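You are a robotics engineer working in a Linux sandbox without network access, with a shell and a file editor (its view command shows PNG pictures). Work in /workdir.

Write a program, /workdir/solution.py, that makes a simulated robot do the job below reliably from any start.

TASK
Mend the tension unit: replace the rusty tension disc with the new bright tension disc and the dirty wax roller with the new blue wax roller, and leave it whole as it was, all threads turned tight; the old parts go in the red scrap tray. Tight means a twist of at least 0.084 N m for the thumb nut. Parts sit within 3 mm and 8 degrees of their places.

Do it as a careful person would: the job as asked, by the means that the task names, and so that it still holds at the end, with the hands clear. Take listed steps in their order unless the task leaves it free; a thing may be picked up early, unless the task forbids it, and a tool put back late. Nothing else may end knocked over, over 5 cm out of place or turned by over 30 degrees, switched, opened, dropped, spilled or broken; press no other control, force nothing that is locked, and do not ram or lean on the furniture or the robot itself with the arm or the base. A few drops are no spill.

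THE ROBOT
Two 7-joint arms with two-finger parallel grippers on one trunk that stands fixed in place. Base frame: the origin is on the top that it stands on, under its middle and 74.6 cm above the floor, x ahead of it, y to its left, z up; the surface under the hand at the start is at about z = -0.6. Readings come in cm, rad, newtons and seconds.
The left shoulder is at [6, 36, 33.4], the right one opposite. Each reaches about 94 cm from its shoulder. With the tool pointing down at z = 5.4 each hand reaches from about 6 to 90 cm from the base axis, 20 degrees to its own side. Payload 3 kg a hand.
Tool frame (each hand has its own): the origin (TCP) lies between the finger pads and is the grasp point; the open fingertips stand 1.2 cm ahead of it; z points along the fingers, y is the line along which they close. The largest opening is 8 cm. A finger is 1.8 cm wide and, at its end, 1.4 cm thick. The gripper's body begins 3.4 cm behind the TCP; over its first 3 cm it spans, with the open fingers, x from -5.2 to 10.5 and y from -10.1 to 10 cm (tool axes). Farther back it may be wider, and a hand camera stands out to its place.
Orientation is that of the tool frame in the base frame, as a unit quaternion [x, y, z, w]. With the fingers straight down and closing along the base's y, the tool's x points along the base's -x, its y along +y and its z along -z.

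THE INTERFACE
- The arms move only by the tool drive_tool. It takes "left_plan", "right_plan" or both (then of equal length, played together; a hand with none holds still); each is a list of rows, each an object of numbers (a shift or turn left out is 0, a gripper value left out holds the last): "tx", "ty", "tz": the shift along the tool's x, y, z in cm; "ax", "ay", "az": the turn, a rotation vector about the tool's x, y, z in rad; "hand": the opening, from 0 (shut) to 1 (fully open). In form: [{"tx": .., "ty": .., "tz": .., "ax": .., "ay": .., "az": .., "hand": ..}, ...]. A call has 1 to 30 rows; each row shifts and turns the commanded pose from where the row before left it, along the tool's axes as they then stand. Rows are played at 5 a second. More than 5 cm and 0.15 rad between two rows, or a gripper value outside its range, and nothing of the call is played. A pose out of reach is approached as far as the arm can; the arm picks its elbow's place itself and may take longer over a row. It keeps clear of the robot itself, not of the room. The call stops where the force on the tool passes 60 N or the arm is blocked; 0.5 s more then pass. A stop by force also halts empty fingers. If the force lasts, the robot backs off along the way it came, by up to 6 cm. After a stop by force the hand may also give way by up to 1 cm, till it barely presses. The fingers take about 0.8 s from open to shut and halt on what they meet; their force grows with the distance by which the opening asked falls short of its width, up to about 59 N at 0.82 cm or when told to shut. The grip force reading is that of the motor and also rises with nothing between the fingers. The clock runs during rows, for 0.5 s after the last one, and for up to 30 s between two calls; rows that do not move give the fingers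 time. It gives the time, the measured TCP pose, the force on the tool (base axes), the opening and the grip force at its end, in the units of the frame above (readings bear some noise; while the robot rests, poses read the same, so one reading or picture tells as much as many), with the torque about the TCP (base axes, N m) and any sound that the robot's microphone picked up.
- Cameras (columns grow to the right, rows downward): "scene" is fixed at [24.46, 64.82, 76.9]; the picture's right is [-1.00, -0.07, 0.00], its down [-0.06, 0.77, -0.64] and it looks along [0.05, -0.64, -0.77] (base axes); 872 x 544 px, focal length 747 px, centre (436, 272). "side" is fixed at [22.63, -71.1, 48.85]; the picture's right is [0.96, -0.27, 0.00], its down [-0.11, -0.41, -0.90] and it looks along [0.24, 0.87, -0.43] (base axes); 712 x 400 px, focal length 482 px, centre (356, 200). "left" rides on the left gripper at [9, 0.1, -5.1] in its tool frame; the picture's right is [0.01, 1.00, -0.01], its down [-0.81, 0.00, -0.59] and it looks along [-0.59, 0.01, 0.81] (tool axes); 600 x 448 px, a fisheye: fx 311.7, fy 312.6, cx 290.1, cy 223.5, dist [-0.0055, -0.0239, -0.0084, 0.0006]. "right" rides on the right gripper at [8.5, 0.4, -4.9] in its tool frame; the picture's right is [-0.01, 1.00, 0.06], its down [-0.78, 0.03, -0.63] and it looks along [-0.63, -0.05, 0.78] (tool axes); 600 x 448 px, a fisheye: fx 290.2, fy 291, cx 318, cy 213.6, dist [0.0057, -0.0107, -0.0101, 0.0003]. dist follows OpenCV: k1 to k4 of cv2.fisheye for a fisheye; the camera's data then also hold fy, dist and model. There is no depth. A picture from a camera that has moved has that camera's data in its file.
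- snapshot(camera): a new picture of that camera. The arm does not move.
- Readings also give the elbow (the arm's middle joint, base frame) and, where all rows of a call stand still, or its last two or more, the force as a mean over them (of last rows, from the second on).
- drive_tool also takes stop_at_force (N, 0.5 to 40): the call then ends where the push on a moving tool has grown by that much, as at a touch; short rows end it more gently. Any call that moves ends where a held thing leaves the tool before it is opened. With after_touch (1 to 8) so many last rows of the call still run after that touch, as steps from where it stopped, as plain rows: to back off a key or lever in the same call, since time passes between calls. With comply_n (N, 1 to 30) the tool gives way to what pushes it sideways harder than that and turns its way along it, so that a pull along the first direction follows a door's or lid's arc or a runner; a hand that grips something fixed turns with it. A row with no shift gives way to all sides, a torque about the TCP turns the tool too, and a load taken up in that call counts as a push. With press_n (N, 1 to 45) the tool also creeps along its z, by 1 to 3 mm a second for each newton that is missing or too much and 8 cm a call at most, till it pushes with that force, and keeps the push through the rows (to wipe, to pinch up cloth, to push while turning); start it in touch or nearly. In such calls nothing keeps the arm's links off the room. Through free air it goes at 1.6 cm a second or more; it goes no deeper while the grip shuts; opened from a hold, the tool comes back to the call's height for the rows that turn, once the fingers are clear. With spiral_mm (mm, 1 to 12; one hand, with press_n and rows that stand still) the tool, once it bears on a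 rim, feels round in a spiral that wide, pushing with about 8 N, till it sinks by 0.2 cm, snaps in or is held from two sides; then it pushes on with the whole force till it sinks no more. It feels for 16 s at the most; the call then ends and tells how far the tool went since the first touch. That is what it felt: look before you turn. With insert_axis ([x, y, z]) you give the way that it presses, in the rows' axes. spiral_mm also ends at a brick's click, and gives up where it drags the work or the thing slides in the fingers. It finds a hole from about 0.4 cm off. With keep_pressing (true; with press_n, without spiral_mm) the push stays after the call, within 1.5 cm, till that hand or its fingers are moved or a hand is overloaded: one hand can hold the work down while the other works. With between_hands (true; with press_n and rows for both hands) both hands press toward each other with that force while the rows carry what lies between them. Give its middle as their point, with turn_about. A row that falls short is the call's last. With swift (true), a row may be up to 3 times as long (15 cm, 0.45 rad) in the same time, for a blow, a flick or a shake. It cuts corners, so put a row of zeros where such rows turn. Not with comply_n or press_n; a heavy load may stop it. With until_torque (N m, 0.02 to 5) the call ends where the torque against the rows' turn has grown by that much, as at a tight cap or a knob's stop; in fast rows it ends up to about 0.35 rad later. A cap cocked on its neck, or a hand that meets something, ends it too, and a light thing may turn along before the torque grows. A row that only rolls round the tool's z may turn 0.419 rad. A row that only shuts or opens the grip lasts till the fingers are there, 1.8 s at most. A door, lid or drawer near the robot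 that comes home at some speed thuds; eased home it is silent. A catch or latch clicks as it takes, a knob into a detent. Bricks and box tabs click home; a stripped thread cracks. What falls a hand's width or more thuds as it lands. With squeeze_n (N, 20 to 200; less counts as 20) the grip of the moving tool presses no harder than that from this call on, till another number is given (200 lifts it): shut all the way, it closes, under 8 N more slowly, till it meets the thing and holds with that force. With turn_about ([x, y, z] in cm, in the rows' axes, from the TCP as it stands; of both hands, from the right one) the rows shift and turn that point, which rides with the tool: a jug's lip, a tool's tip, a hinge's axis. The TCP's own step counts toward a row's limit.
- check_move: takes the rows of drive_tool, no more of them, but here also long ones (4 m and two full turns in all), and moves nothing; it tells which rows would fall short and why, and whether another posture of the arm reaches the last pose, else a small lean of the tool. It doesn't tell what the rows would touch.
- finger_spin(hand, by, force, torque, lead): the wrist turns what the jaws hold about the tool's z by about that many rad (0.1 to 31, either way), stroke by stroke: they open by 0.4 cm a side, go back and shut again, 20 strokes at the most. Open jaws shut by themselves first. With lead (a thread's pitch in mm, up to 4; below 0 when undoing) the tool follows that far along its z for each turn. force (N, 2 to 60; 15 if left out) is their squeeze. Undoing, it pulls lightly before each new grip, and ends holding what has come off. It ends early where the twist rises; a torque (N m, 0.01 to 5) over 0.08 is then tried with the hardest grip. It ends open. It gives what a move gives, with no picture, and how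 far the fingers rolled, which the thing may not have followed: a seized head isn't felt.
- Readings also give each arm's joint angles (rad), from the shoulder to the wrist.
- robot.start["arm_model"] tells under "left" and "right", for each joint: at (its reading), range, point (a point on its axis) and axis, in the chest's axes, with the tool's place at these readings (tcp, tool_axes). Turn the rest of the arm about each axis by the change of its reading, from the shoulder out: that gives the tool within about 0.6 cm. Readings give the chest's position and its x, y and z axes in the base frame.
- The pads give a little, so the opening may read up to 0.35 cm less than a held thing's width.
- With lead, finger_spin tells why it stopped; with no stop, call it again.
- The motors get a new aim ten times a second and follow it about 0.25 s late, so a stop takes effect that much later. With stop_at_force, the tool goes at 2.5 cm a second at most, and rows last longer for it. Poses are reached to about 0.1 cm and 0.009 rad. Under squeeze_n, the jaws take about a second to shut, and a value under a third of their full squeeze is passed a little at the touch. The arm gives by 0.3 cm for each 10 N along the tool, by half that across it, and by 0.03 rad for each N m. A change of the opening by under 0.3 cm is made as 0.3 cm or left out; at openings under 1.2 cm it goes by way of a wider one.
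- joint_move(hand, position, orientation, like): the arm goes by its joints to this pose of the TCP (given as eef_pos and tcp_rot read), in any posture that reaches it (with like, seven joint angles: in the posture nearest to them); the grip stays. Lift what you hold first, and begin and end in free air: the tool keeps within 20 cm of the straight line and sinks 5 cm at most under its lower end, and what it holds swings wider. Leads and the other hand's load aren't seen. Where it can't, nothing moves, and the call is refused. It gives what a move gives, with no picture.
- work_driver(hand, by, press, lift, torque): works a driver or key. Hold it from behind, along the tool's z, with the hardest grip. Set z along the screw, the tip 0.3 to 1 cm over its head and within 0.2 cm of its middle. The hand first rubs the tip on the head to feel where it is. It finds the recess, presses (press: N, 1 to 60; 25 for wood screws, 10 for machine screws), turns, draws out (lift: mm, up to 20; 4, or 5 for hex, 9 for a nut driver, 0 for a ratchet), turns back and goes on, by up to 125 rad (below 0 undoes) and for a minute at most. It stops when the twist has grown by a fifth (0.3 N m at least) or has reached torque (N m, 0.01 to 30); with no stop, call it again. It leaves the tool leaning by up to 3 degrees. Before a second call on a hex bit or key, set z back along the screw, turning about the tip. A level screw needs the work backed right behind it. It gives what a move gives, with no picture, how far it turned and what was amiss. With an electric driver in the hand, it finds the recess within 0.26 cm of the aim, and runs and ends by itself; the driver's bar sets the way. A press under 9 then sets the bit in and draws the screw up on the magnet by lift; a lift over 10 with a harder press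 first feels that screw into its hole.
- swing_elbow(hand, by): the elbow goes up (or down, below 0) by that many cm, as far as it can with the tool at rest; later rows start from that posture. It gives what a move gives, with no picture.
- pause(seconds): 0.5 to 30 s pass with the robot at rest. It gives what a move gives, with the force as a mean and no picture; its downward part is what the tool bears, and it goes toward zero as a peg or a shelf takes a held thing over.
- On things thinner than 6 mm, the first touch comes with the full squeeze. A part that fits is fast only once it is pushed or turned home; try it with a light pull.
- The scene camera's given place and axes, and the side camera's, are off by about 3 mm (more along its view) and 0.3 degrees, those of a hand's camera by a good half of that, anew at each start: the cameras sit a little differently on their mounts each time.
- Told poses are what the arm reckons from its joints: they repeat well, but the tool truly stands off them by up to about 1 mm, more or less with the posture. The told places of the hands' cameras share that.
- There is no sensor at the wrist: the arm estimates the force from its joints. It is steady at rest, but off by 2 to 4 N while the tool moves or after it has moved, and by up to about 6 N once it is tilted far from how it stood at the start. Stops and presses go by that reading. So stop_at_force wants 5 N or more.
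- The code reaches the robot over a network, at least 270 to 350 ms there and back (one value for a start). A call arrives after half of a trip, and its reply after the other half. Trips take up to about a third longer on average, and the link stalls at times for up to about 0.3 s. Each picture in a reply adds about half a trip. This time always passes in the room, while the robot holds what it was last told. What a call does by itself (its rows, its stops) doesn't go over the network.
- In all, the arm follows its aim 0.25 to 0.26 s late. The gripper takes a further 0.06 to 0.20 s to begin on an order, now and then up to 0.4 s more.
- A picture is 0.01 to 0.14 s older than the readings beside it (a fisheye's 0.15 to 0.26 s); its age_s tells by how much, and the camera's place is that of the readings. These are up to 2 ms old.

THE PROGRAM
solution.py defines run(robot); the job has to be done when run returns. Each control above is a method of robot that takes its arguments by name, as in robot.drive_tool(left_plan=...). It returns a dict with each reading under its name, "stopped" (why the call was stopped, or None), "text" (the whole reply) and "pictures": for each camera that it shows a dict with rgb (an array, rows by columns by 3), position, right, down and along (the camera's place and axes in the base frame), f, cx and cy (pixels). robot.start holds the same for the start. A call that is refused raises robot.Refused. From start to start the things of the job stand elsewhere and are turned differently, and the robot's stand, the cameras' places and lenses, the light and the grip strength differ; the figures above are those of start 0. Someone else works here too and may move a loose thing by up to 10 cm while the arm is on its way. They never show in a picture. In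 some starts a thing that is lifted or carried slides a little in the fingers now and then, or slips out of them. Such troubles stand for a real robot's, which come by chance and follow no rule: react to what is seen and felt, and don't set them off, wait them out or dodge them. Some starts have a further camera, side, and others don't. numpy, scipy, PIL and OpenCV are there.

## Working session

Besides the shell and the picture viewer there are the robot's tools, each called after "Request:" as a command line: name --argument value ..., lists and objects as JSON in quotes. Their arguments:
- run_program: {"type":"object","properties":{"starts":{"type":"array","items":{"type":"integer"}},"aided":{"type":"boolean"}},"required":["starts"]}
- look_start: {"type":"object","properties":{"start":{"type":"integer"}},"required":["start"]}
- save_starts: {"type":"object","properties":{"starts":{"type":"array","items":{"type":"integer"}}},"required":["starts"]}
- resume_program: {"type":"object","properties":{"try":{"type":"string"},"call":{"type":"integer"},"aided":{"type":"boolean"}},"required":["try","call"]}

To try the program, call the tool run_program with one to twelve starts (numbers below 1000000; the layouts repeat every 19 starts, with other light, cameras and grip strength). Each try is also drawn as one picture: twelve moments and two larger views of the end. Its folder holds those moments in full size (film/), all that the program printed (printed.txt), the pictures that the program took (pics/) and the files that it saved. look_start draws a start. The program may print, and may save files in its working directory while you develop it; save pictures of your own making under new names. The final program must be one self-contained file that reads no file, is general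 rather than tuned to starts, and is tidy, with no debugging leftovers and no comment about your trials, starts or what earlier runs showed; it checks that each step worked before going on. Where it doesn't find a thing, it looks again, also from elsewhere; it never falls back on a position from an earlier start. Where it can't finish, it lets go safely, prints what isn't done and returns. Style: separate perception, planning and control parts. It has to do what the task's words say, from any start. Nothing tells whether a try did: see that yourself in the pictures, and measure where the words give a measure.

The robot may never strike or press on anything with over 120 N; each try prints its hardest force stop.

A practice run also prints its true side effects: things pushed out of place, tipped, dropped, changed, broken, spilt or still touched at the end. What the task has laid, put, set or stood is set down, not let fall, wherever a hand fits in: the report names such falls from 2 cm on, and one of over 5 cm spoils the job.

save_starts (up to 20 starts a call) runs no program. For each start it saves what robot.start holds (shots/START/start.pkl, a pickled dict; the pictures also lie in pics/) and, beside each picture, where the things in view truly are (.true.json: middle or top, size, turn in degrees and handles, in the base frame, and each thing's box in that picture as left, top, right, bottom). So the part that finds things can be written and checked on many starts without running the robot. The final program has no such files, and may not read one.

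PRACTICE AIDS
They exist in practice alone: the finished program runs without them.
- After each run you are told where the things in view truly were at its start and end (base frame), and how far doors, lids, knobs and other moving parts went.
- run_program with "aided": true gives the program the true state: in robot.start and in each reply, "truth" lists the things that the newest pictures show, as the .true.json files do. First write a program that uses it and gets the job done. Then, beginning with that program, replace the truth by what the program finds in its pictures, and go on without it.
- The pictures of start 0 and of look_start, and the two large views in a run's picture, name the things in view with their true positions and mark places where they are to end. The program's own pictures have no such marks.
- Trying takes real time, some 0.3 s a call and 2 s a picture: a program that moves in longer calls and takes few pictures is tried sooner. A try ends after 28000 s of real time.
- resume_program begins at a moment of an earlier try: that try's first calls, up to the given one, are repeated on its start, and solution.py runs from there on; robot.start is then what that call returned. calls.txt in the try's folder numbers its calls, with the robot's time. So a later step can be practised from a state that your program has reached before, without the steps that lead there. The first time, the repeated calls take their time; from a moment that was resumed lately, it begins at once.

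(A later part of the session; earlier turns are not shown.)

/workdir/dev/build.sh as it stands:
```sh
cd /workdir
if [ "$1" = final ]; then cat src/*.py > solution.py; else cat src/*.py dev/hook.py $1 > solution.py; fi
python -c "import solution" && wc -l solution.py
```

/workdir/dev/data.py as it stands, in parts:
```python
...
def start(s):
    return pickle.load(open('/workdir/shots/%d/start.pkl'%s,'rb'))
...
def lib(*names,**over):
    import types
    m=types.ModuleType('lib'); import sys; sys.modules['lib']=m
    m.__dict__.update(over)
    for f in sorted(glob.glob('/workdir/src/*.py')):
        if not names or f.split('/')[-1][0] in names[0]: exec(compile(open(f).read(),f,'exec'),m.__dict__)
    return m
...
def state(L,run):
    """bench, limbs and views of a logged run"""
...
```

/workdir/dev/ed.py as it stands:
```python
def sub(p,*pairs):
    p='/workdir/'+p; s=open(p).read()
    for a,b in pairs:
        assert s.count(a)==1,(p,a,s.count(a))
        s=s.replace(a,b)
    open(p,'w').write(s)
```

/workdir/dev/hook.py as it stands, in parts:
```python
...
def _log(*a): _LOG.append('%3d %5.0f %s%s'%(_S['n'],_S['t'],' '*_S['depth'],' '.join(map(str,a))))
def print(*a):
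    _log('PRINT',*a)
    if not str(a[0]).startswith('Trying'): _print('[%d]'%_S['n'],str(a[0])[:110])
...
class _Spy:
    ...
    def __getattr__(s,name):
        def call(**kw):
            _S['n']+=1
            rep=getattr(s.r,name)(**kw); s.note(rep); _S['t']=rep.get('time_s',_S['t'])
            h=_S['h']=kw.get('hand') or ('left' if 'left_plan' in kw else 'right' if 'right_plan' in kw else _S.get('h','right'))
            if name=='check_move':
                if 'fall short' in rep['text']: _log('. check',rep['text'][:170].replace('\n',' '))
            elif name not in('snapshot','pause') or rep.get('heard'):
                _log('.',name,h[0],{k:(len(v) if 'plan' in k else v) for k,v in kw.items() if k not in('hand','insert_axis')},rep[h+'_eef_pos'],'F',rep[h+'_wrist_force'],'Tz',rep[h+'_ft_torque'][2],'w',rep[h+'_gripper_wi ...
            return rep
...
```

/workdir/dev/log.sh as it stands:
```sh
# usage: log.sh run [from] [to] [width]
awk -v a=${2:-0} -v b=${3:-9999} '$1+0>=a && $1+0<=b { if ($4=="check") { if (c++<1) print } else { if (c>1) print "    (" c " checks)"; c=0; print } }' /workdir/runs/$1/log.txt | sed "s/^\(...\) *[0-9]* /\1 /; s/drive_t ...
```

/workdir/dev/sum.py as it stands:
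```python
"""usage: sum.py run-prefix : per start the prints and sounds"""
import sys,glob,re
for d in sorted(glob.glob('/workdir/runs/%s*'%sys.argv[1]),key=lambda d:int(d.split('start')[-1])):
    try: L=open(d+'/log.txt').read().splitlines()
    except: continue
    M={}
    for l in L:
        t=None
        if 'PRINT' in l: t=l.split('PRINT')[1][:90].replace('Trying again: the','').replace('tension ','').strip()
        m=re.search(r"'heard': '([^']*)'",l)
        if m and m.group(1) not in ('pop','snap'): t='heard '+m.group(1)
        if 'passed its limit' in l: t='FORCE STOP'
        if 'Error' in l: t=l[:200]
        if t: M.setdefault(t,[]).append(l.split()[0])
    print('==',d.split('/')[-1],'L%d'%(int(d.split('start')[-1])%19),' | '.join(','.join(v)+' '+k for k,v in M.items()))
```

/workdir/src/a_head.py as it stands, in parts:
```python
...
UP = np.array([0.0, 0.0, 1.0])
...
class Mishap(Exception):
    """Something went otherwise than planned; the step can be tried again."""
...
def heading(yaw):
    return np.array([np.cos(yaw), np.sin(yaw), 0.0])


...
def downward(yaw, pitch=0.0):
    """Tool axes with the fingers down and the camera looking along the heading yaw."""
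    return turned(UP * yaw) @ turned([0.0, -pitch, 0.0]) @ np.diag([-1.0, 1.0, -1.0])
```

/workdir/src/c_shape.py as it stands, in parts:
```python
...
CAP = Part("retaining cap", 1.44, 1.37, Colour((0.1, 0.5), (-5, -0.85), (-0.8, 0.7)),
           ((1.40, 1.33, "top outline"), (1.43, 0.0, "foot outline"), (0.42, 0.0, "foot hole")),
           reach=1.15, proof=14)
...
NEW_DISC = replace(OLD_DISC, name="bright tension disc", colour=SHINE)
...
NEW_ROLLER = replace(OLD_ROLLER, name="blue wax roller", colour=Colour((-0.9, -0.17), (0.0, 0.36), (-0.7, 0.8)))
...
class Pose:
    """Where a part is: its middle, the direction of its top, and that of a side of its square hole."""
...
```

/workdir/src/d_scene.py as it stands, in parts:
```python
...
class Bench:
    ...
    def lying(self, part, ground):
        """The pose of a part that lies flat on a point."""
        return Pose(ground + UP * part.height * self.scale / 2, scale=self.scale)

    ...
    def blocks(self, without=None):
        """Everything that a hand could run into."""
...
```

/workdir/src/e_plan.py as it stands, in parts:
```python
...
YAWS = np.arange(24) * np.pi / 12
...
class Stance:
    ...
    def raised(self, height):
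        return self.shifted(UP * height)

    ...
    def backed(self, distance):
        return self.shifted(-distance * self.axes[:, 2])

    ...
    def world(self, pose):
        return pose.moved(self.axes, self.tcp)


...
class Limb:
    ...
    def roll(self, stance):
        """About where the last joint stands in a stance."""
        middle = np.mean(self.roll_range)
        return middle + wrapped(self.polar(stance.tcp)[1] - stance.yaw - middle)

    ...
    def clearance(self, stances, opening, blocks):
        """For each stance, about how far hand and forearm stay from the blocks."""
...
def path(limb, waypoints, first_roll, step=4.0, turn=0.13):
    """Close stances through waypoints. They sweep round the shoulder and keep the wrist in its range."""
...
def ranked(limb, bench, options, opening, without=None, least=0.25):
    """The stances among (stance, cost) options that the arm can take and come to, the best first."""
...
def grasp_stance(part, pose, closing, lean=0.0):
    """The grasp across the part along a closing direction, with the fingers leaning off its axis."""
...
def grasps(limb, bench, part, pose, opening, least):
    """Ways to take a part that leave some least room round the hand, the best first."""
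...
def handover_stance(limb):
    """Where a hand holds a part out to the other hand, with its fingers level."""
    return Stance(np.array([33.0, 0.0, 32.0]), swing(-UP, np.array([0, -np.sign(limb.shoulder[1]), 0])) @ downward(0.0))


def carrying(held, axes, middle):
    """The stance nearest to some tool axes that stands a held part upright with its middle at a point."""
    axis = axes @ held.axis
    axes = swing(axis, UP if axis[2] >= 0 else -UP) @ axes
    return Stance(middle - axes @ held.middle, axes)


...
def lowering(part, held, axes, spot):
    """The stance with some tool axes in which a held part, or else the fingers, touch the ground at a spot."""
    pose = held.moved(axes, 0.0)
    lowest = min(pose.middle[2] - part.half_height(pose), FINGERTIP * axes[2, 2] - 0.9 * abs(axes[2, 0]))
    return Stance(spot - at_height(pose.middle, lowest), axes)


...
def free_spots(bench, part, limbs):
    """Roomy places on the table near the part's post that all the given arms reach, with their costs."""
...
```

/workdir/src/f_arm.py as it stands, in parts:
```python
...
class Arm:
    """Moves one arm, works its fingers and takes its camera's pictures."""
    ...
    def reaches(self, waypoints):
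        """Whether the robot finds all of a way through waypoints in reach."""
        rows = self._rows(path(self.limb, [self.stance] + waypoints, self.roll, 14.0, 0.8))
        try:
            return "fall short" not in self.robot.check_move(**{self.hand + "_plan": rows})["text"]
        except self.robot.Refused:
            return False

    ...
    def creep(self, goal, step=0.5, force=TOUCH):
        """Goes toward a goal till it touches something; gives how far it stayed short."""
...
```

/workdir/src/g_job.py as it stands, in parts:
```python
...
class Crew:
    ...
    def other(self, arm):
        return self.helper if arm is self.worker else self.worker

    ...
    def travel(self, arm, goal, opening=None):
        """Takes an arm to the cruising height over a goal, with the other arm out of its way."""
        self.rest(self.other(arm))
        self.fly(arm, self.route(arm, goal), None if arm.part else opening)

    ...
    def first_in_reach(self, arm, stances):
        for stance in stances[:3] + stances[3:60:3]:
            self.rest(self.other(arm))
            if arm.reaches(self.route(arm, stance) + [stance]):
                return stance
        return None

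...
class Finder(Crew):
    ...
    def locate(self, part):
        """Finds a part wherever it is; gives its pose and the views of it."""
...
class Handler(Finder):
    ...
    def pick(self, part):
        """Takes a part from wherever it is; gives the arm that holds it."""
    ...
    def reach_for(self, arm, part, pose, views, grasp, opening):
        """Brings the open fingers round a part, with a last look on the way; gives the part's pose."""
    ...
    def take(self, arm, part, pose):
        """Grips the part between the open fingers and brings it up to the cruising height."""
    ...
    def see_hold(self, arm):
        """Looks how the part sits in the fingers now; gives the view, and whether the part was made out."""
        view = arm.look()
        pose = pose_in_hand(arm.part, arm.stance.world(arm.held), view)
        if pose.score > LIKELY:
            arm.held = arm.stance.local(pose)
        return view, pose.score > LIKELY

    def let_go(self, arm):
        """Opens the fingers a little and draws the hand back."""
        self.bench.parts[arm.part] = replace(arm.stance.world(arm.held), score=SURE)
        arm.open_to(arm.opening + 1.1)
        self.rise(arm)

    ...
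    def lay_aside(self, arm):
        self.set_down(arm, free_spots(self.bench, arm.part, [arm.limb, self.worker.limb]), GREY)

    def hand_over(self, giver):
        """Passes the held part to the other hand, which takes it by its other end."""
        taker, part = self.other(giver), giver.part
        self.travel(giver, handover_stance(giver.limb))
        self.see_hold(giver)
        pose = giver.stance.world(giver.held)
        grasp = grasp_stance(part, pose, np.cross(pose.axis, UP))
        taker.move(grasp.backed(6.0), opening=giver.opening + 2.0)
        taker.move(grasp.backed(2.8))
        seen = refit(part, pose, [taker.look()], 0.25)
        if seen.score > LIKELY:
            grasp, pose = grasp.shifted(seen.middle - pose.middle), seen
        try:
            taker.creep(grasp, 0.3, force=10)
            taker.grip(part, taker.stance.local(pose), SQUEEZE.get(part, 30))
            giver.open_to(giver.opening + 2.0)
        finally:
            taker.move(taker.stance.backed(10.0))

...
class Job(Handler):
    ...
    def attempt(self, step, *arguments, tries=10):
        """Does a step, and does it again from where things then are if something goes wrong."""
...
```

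```bash
cd /workdir && python dev/sum.py 028; for s in 27 35; do n=$(grep -m1 '> hand_over' runs/028_start$s/log.txt | cut -c1-3); sh dev/log.sh 028_start$s $n $((n+14)) 200; done
```

```text
== 028_start27 L8 33,485 Trying step flip | 52,59,68,498,506,509 left hand did not get where it was sent. | 58,497 FORCE STOP | 64,502 Trying again: it found no way there; nothing moved. | 68  68   184 Error the left hand did not get where it was sent | 80,716 right hand did not get where it was sent. | 82 Trying step fetch | 291 291   556 Error the bright tension disc is not to be found | 292,552,603,627,651 Trying step remove | 484 484   840 Error the bright tension disc is not to be found | 509 509   928 Error the left hand did not get where it was sent | 521,690 Trying step install_cap | 577,669 Trying step side | 593 593  1090 Error py", line 1223, in route | AttributeError: AttributeError: 'NoneType' object has no attribute 'at_least'
== 028_start35 L16 33,107 Trying step flip | 52,58,64,70 right hand did not get where it was sent. | 70  70   197 Error the right hand did not get where it was sent | 83 Trying step fetch | 97,196,245,269,293 Trying step remove | 119,126,135,172,176,180,184,357,361,365,369 left hand did not get where it was sent. | 125,134 FORCE STOP | 130 Trying again: it found no way there; nothing moved. | 135 135   369 Error the left hand did not get where it was sent | 151,339 Trying step install_cap | 184 184   524 Error the left hand did not get where it was sent | 220,317 Trying step side | 235 235   626 Error py", line 1223, in route | AttributeError: AttributeError: 'NoneType' object has no attribute 'at_least' | 369 369   910 Error the left hand did not get where it was sent
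 47 . r {8} [22.79 29.97 12.78] F [0.2 1.3 -1.8] Tz -0.2 w 4.48 q7 -0.347 
 47 > hand_over right
 48 . r {30} [32.98 1.87 30.76] F [2.7 -1.1 -0.3] Tz 0.02 w 4.48 q7 0.637 
 49 . r {3} [33.07 0.02 31.95] F [2.4 -2.0 0.9] Tz -0.03 w 4.48 q7 0.607 
 50 = in_hand bright disc was [-0.01 0. 0.84] now P([0.02 0. 0.81] ax[-0.01 -0.01 -1. ] q0.55 e63) TRUE [0.05 0.05 0.8 ] t90
 51 . l {30} [48.38 21.57 33.52] F [-0.4 2.2 -2.2] Tz -0.18 w 7.99 q7 -1.936 
 52 . l {22} [46.08 12.82 33.02] F [0.0 4.6 -1.1] Tz -0.19 w 7.99 q7 -1.986 
 52 PRINT Trying again: the left hand did not get where it was sent.
 52 > hand_over right
 53 . l {30} [42.25 50.72 35.32] F [1.4 0.6 -1.8] Tz 0.03 w 7.99 q7 -0.148 
 54 . l {9} [35.97 58.0 35.98] F [1.3 -0.1 -1.2] Tz -0.07 w 7.99 q7 0.274 
 55 . r {3} [33.07 0.01 31.97] F [1.2 -2.5 -0.9] Tz -0.16 w 4.48 q7 0.606 
 56 = in_hand bright disc was [0.02 0. 0.81] now P([0.01 0. 0.82] ax[-0.01 -0.01 -1. ] q0.56 e64) TRUE [0.05 0.06 0.8 ] t90
 57 . l {30} [48.34 21.64 33.66] F [-0.1 1.8 -1.0] Tz -0.09 w 7.99 q7 -1.585 
 58 . l {22} [43.59 5.88 32.62] F [-2.1 2.1 1.2] Tz -0.37 w 7.99 q7 -2.054 row 14: the force on the tool passed its limit at 62 N (the readings are from after the stop) (hand on the other arm) 
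 59 PRINT Trying again: the left hand did not get where it was sent.
 59 > hand_over right
 60 . l {30} [45.77 45.18 35.03] F [0.3 1.0 -0.7] Tz -0.14 w 7.99 q7 -0.387 
 61 . l {14} [36.41 58.07 36.12] F [-0.5 1.3 1.1] Tz 0.1 w 7.99 q7 0.283 
 48 . l {7} [40.57 37.39 12.8] F [0.6 0.6 0.4] Tz -0.05 w 4.27 q7 -0.014 
 48 > hand_over left
 49 . l {22} [32.88 0.07 31.97] F [-0.2 1.5 -2.6] Tz -0.05 w 4.27 q7 -1.073 
 50 = in_hand bright disc was [0.01 0. 0.87] now P([0.04 0.06 1.02] ax[-0.01 -0.01 -1. ] q0.51 e56) TRUE [-0.1 0.05 0.87] t90
 51 . r {30} [43.72 -16.96 33.64] F [-1.5 -0.7 -2.7] Tz 0.04 w 0.0 q7 -1.854 
 52 . r {22} [42.22 -10.14 33.11] F [4.0 -3.4 -1.6] Tz -0.57 w 0.0 q7 -1.969 
 52 PRINT Trying again: the right hand did not get where it was sent.
 52 > hand_over left
 53 . r {30} [40.29 -39.02 35.26] F [-0.7 2.1 -2.4] Tz 0.0 w 0.0 q7 0.035 
 54 . r {9} [36.39 -44.85 35.91] F [-1.4 1.3 -1.5] Tz -0.03 w 0.0 q7 0.49 
 55 . l {3} [32.98 -0.05 31.92] F [-0.6 0.9 -2.1] Tz 0.13 w 4.24 q7 -1.084 
 56 = in_hand bright disc was [0.04 0.06 1.02] now P([0.03 0.06 1.03] ax[-0.01 -0.01 -1. ] q0.53 e59) TRUE [-0.08 0.01 0.87] t90
 57 . r {30} [43.86 -16.94 33.36] F [-0.8 0.5 -1.3] Tz 0.01 w 0.0 q7 -1.539 
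 58 . r {22} [42.46 -10.82 32.87] F [-1.2 -1.3 -2.4] Tz 0.09 w 0.0 q7 -1.883 
 58 PRINT Trying again: the right hand did not get where it was sent.
 58 > hand_over left
 59 . r {30} [39.7 -39.99 35.4] F [1.0 2.1 -2.1] Tz -0.07 w 0.0 q7 0.119 
 60 . r {8} [36.11 -44.96 36.1] F [-0.1 2.7 -1.0] Tz -0.09 w 0.0 q7 0.538 
 61 . l {3} [32.99 -0.05 32.05] F [-0.9 1.1 -3.2] Tz 0.03 w 4.24 q7 -1.075 
 62 = in_hand bright disc was [0.03 0.06 1.03] now P([0.05 0.07 1.01] ax[-0.01 -0.01 -1. ] q0.51 e56) TRUE [-0.08 0.02 0.85] t90
```

```bash
cd /workdir && python - <<'E'
import sys; sys.path.insert(0,'dev')
from ed import sub
sub('src/e_plan.py',
('''def carrying(held, axes, middle):''','''def takeover_stance(part, held, giving):
    """The grasp of a held part from its free end, across the fingers that hold it and with the camera on top."""
    pose = giving.world(replace(held, axis=held.axis * np.sign(held.axis[2])))
    return grasp_stance(part, pose, np.cross(UP, pose.axis))


def carrying(held, axes, middle):'''))
sub('src/g_job.py',
('''        grasp = grasp_stance(part, pose, np.cross(pose.axis, UP))
''','''        grasp = takeover_stance(part, giver.held, giver.stance)
        if not taker.reaches([grasp.backed(6.0)]):
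            self.lay_aside(giver)
            raise Mishap(f"the other hand does not get at the {part.name}")
'''))
sub('dev/hook.py',("rep[h+'_joint angles'][6],","rep[h+'_joint angles'][6] if not globals().get('_JOINTS') else np.round(rep[h+'_joint angles'],1),"))
from data import *
np.set_printoptions(precision=2,suppress=True,linewidth=200)
L=lib()
class R: start=start(0)
A={h:L.Arm(R,h) for h in ('left','right')}
for g,t in (('left','right'),('right','left')):
    gs=L.handover_stance(A[g].limb); s=L.takeover_stance(L.NEW_DISC,L.Pose(np.array([0,0,.85])),gs); print(g,A[g].limb.roll(gs),t,s.tcp,s.axes.T,A[t].limb.roll(s))
b,limbs,V=state(L,'028_start35')
for part in (L.NEW_ROLLER,L.CAP,L.WEIGHT,L.NUT,L.NEW_DISC):
    g=np.array([24,-2,b.table]); b.parts={}; op=2*part.radius+1.4
    flat=b.lying(part,g); side=L.Pose(g+L.UP*part.radius,np.array([1.,0,0]))
    print(part.name,'flat',[(l,round(float(limbs['right'].clearance([L.grasp_stance(part,flat,L.heading(0),l)],op,b.blocks()[3:4])[0]),2)) for l in (-.78,-.66,-.44,.44,.66,.78)])
    print('   side',[(round(float(np.arccos(-s.axes[2,2])),2),round(float(s.tcp[2]-b.table),1)) for s in L.grasps(limbs['right'],b,part,side,op,.25)[:3]])
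E
```

```text
left -0.9276623343174408 right [33.   -1.73 32.  ] [[ 0. -0.  1.]
 [ 1.  0.  0.]
 [ 0.  1.  0.]] -3.8089769430567086
right 0.927283659528185 left [33.    1.73 32.  ] [[ 0.  0.  1.]
 [-1.  0.  0.]
 [ 0. -1.  0.]] 3.808580569835587
blue wax roller flat [(-0.78, -2.71), (-0.66, -1.4), (-0.44, 0.72), (0.44, 0.72), (0.66, 0.34), (0.78, 0.07)]
   side [(0.25, 2.7), (0.25, 2.7), (0.25, 2.7)]
retaining cap flat [(-0.78, -2.75), (-0.66, -1.43), (-0.44, 0.69), (0.44, 0.69), (0.66, 0.11), (0.78, -0.21)]
   side [(0.69, 2.0), (0.69, 2.0), (0.69, 2.0)]
tension weight flat [(-0.78, -2.1), (-0.66, -0.75), (-0.44, 1.43), (0.44, 1.43), (0.66, 1.16), (0.78, 1.0)]
   side [(0.25, 2.5), (0.25, 2.5), (0.25, 2.5)]
thumb nut flat [(-0.78, -2.78), (-0.66, -1.46), (-0.44, 0.68), (0.44, 0.68), (0.66, -0.1), (0.78, -0.47)]
   side [(0.69, 2.0), (0.69, 2.0), (0.69, 2.0)]
bright tension disc flat [(-0.78, -2.84), (-0.66, -1.51), (-0.44, 0.46), (0.44, 0.46), (0.66, -0.46), (0.78, -0.86)]
   side [(0.25, 3.1), (0.25, 3.1), (0.25, 3.1)]
```

```bash
cd /workdir && python - <<'E'
import sys; sys.path.insert(0,'dev')
from ed import sub
sub('src/e_plan.py',("np.cross(UP, pose.axis))","np.cross(pose.axis, UP))"),(" and with the camera on top",""))
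E
cat > dev/x_flip.py <<'E'
_JOINTS=True
def _experiment(job):
    job.attempt(job.map_bench); job.attempt(job.measure_unit)
    def flip(part):
        arm=job.pick(part); job.hand_over(arm); job.lay_aside(job.other(arm))
    def side(part):
        arm=job.worker; pose,views=job.locate(part); op=2*part.radius+1.4
        g=job.first_in_reach(arm,ranked(arm.limb,job.bench,[(grasp_stance(part,pose,heading(y),.75).raised(0.1),0) for y in YAWS],op,part,0.0))
        job.take(arm,part,job.reach_for(arm,part,pose,views,g,op)); job.see_hold(arm)
        level=np.arctan2(-arm.held.axis[0],-arm.held.axis[2])
        st=job.first_in_reach(arm,ranked(arm.limb,job.bench,[(lowering(part,arm.held,downward(y,-np.sign(level)*0.72),s).raised(h),c+h) for s,c in free_spots(job.bench,part,[arm.limb]) for y in YAWS for h in (0,.5,1,1.5,2,2.5)],op,part,0.0))
        job.travel(arm,st); arm.creep(st,0.3); job.let_go(arm)
    for step in ((flip,NEW_DISC),(job.fetch,NEW_DISC),(job.remove,NEW_DISC),(flip,CAP),(job.install_cap,),(job.remove,NEW_ROLLER),(side,NEW_ROLLER),(job.remove,NEW_ROLLER),(job.remove,CAP),(side,CAP),(job.install_cap,)):
        try: print('Trying step',step[0].__name__); job.attempt(*step,tries=3)
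        except Exception as e:
            _log('Error',_tb.format_exc()[-300:] if not isinstance(e,Failed) else e); return
E
sh dev/build.sh dev/x_flip.py
```

```text
1796 solution.py
```

Request:
run_program --starts '[27,35]' --aided true

```text
start 27: the program ran to its end; ended at 702 s after 326 calls; force stops 0; side effects: none; picture: runs/029_start27/film.png
truly, at the start (base frame, cm): bed disc middle [36.6, 15.6, 4.4], turned -88.0 degrees; bright tension disc middle [22.8, 29.9, 0.2], turned -154.0 degrees; tension weight middle [36.6, 15.6, 6.0], turned -88.0 degrees; blue wax roller middle [47.1, 41.3, 0.5], turned 92.0 degrees; thumb nut middle [36.6, 15.6, 8.1], turned -88.0 degrees; retaining cap middle [37.0, 5.7, 6.7], turned -88.0 degrees; rusty tension disc middle [36.6, 15.6, 5.2], turned -88.0 degrees; dirty wax roller middle [37.0, 5.7, 4.8], turned -88.0 degrees; scrap top [38.1, -17.7, 0.0], turned -95.0 degrees; leaflet middle [63.7, 8.6, 14.0], turned -73.0 degrees; red scrap tray middle [38.1, -17.7, 1.1], turned -95.0 degrees
truly, at the end (base frame, cm): bed disc middle [36.6, 15.6, 4.4], turned -88.0 degrees; bright tension disc middle [25.7, 15.7, 0.2], turned 131.0 degrees; tension weight middle [36.6, 15.6, 6.0], turned -88.0 degrees; blue wax roller middle [25.0, 4.0, 0.5], turned -25.0 degrees; thumb nut middle [36.6, 15.6, 8.1], turned -88.0 degrees; retaining cap middle [25.9, -4.4, 0.4], turned -87.0 degrees; rusty tension disc middle [36.6, 15.6, 5.2], turned -88.0 degrees; dirty wax roller middle [37.0, 5.7, 4.8], turned -88.0 degrees; scrap top [38.1, -17.7, 0.0], turned -95.0 degrees; red scrap tray middle [38.1, -17.7, 1.1], turned -95.0 degrees; leaflet middle [63.7, 8.6, 14.0], turned -73.0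 degrees

start 35: the program ran to its end; ended at 636 s after 280 calls; force stops 0; side effects: none; picture: runs/029_start35/film.png
truly, at the start (base frame, cm): bed disc middle [36.9, 10.9, 4.5], turned -86.0 degrees; bright tension disc middle [40.5, 37.3, 1.6], turned -12.0 degrees; tension weight middle [36.9, 10.9, 6.0], turned -86.0 degrees; blue wax roller middle [27.3, 14.9, 0.7], turned -157.0 degrees; thumb nut middle [36.9, 10.9, 8.1], turned -86.0 degrees; retaining cap middle [37.5, 1.2, 6.7], turned -86.0 degrees; rusty tension disc middle [36.9, 10.9, 5.3], turned -86.0 degrees; dirty wax roller middle [37.5, 1.2, 4.9], turned -86.0 degrees; scrap top [39.0, -22.9, 0.3], turned -91.0 degrees; leaflet middle [59.2, 11.3, 12.9], turned -90.0 degrees; red scrap tray middle [39.0, -22.9, 1.4], turned -91.0 degrees
truly, at the end (base frame, cm): bed disc middle [36.9, 10.9, 4.5], turned -86.0 degrees; bright tension disc middle [27.0, 1.9, 0.4], turned 152.0 degrees; tension weight middle [36.9, 10.9, 6.0], turned -86.0 degrees; blue wax roller middle [27.3, 14.9, 0.7], turned -157.0 degrees; thumb nut middle [36.9, 10.9, 8.1], turned -86.0 degrees; retaining cap middle [55.0, 33.9, 0.6], turned 14.0 degrees; rusty tension disc middle [36.9, 10.9, 5.3], turned -86.0 degrees; dirty wax roller middle [37.5, 1.2, 4.9], turned -86.0 degrees; scrap top [39.0, -22.9, 0.3], turned -91.0 degrees; leaflet middle [59.2, 11.3, 12.9], turned -90.0 degrees; red scrap tray middle [39.0, -22.9, 1.4], turned -91.0 degrees
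```

```bash
cd /workdir && python dev/sum.py 029; for s in 27 35; do n=$(grep -m1 '> hand_over' runs/029_start$s/log.txt | cut -c1-3); sh dev/log.sh 029_start$s $n $((n+22)) 200; done
```

```text
== 029_start27 L8 33,131 Trying step flip | 70 Trying step fetch | 121,232,278,302 Trying step remove | 161 Trying step install_cap | 189 right hand did not get where it was sent. | 257,320 Trying step side | 326 326   702 Error                    ~~~~~~~~~~~~~^^^^^^^^^^^^^^^^^^^^^^^^^^ | AttributeError: AttributeError: 'NoneType' object has no attribute 'backed'
== 029_start35 L16 33,129 Trying step flip | 69 Trying step fetch | 119 Trying step remove | 158 Trying step install_cap | 266,273,280 Trying again: no hand gets at the retaining cap. | 280 280   635 Error no hand gets at the retaining cap
 47 . r {8} [22.84 29.93 12.7] F [2.4 1.4 -1.2] Tz -0.16 w 4.48 q7 [ 0.6 0.9 0.8 1.6 -0.8 1. -0.4] 
 47 > hand_over right
 48 . r {30} [32.94 1.89 30.8] F [0.7 -0.3 -1.1] Tz -0.17 w 4.48 q7 [-0.9 1.3 1.3 2.8 -0.8 -0.5 0.6] 
 49 . r {3} [33.0 0.02 32.02] F [0.1 -2.0 -2.3] Tz -0.2 w 4.48 q7 [-1. 1.4 1.3 2.9 -0.7 -0.4 0.6] 
 50 = in_hand bright disc was [-0.02 0. 0.85] now P([0.03 0. 0.72] ax[-0.01 -0. -1. ] q0.55 e64) TRUE [-0.01 0. 0.69] t90
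 52 . l {28} [32.93 7.65 32.08] F [-3.0 4.8 -0.1] Tz 0.35 w 6.5 q7 [ 1. -0.6 -0.6 2.9 1.7 1.1 -2.6] 
 53 . l {2} [32.89 4.32 32.01] F [-2.6 3.3 1.2] Tz 0.36 w 6.5 q7 [ 1.1 -0.5 -0.6 2.9 1.9 1.1 -2.6] 
 55 . l {10 saf: 10} [33.02 1.35 32.18] F [-4.0 3.9 1.1] Tz 0.51 w 6.5 q7 [ 1.1 -0.4 -0.6 2.8 2. 1.1 -2.7] 
 56 . l {3 squeeze_n: 30} [32.99 1.36 32.17] F [-4.1 3.9 1.2] Tz 0.46 w 4.48 q7 [ 1.1 -0.4 -0.6 2.8 2. 1.1 -2.7] 
 57 . r {2} [33.0 0.01 32.01] F [-0.3 -0.8 -1.3] Tz -0.17 w 6.48 q7 [-1. 1.4 1.3 2.9 -0.7 -0.4 0.6] 
 58 . l {6} [32.84 11.35 32.21] F [-2.3 3.6 0.9] Tz 0.3 w 4.48 q7 [ 0.9 -0.6 -0.7 3. 1.6 1.1 -2.5] 
 58 > lay_aside left
 59 = in_hand bright disc was [-0.02 0. 0.82] now P([ 0.01 -0.03 0.82] ax[-0. -0.01 1. ] q0.58 e39) TRUE [0.24 0.04 0.67] t90
 60 . r {17} [36.03 -45.03 35.91] F [2.4 -0.2 -1.5] Tz -0.19 w 6.48 q7 [-2.3 1.3 2.3 2.6 -0.8 1.7 0.5] 
 62 . l {30} [29.4 7.73 18.55] F [-0.8 1.3 0.3] Tz -0.02 w 4.48 q7 [ 0.4 -0.3 0.5 2.8 0.2 0.6 -0.2] 
 63 . l {4} [25.54 7.7 12.68] F [0.7 1.1 0.2] Tz 0.05 w 4.48 q7 [ 0.5 -0.2 0.6 2.9 0.2 0.4 -0.2] 
 64 = in_hand bright disc was [ 0.01 -0.03 0.82] now P([-0.09 -0.03 0.91] ax[-0.03 -0.02 1. ] q0.65 e45) TRUE [0.25 0. 0.63] t179
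 65 . l {5} [25.58 7.86 4.57] F [-0.4 -0.5 1.3] Tz -0.18 w 4.48 q7 [ 0.5 0.2 0.3 2.8 -0.5 0.1 0.3] 
 66 . l {11 saf: 6.0} [25.63 7.8 1.83] F [0.4 0.1 -0.1] Tz 0.07 w 4.48 q7 [ 0.7 0.3 0.1 2.8 -0.7 0. 0.4] 
 67 . l {15 saf: 6.0} [25.64 7.75 0.9] F [-0.4 -0.2 0.4] Tz -0.02 w 4.48 q7 [ 0.8 0.4 -0. 2.8 -0.7 0. 0.5] row 11: touch 
 69 . l {2} [25.65 7.75 0.91] F [1.1 1.0 0.8] Tz -0.13 w 5.56 q7 [ 0.8 0.4 0. 2.8 -0.7 0. 0.5] 
 48 . l {7} [40.49 37.35 12.82] F [-0.5 0.8 0.0] Tz 0.22 w 4.24 q7 [ 0.2 -0.2 -0.2 2.9 -0.1 0.4 0. ] 
 48 > hand_over left
 49 . l {22} [32.92 -0.02 31.93] F [-0.2 1.1 -2.2] Tz 0.06 w 4.24 q7 [ 1.1 -0.3 -0.4 2.8 2. 1.1 -1.1] 
 50 = in_hand bright disc was [-0.01 0. 0.85] now P([0. 0.06 1. ] ax[-0.01 0. -1. ] q0.52 e59) TRUE [-0.14 0. 0.88] t90
 52 . r {28} [32.79 -7.86 31.7] F [-4.3 2.8 0.0] Tz -0.6 w 6.24 q7 [ 1.2 -0.7 -0.8 2.9 1.7 0.9 -2.6] 
 53 . r {2} [32.91 -4.68 31.87] F [-4.5 2.7 -1.5] Tz -0.64 w 6.24 q7 [ 1.3 -0.6 -0.8 2.9 1.8 0.9 -2.7] 
 55 . r {10 saf: 10} [33.02 -1.96 31.84] F [-3.9 1.9 0.0] Tz -0.66 w 6.24 q7 [ 1.4 -0.5 -0.8 2.8 1.9 1. -2.7] 
 56 . r {3 squeeze_n: 30} [33.03 -1.97 31.83] F [-3.8 2.1 -0.4] Tz -0.67 w 4.24 q7 [ 1.4 -0.5 -0.8 2.8 1.9 1. -2.7] 
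 57 . l {2} [32.95 0.01 31.91] F [-1.0 0.7 -2.0] Tz 0.16 w 6.24 q7 [ 1. -0.3 -0.4 2.8 2. 1.1 -1.1] 
 58 . r {6} [32.95 -11.97 31.85] F [-3.6 4.2 -0.3] Tz -0.5 w 4.24 q7 [ 1.1 -0.7 -0.9 3. 1.5 0.9 -2.5] 
 58 > lay_aside right
 59 = in_hand bright disc was [-0.06 -0. 0.95] now P([-0.06 -0. 1.01] ax[-0.02 0.01 1. ] q0.61 e41) TRUE [-0.02 -0.05 1.05] t90
 60 . l {20} [36.17 58.0 35.93] F [-0.6 0.9 1.4] Tz 0.22 w 6.24 q7 [-0. -0.7 -0.5 2.5 -0.3 1.2 -0.3] 
 62 . r {23} [26.85 1.86 12.76] F [-2.1 0.1 -0.2] Tz -0.01 w 4.24 q7 [0.9 0.1 0.1 2.6 0. 0.5 0.3] 
 63 = in_hand bright disc was [-0.06 -0. 1.01] now P([-0.09 -0. 1.03] ax[-0.03 0.01 1. ] q0.55 e36) TRUE [-0.07 -0.02 1.06] t178
 64 . r {5} [26.83 1.73 5.02] F [-1.3 1.4 0.3] Tz 0.08 w 4.24 q7 [ 1. 0.3 0.1 2.6 -0.1 0.3 0.3] 
 65 . r {12 saf: 6.0} [26.93 1.77 2.3] F [-2.4 1.7 0.6] Tz 0.11 w 4.24 q7 [ 1. 0.4 0.1 2.6 -0.1 0.2 0.4] 
 66 . r {15 saf: 6.0} [26.87 1.88 1.51] F [-1.5 1.3 -1.4] Tz -0.02 w 4.24 q7 [ 1. 0.4 0.1 2.6 -0.1 0.2 0.4] row 11: touch 
 68 . r {2} [26.85 1.8 1.54] F [-0.7 2.0 -1.2] Tz -0.02 w 5.32 q7 [ 1. 0.4 0.1 2.6 -0.1 0.2 0.4] 
 69 . r {7} [26.87 1.78 12.74] F [0.5 0.8 -0.8] Tz -0.14 w 5.32 q7 [ 0.9 0.1 0.1 2.6 -0. 0.5 0.3] 
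 69 PRINT Trying step fetch
 69 > inspect bright disc [26.9 1.84 0.51]
```

```bash
cd /workdir; ls; wc -l src/*.py; ls runs 2>/dev/null | tail -5; cat dev/build.sh; cat dev/log.sh
```

```text
dev
pics
runs
shots
solution.py
src
start0
v
   80 src/a_head.py
  122 src/b_view.py
  230 src/c_shape.py
  351 src/d_scene.py
  287 src/e_plan.py
  131 src/f_arm.py
  504 src/g_job.py
 1705 total
027_start29
028_start27
028_start35
029_start27
029_start35
cd /workdir
if [ "$1" = final ]; then cat src/*.py > solution.py; else cat src/*.py dev/hook.py $1 > solution.py; fi
python -c "import solution" && wc -l solution.py
# usage: log.sh run [from] [to] [width]
awk -v a=${2:-0} -v b=${3:-9999} '$1+0>=a && $1+0<=b { if ($4=="check") { if (c++<1) print } else { if (c>1) print "    (" c " checks)"; c=0; print } }' /workdir/runs/$1/log.txt | sed "s/^\(...\) *[0-9]* /\1 /; s/drive_tool //; s/'[a-z]*_plan': //; s/ {\"[a-z]* joints allow.*//; s/'//g; s/stop_at_force/saf/; s/, / /g; s/tension //g; s/\([^ ]\)  */\1 /g" | cut -c1-${4:-190}
```

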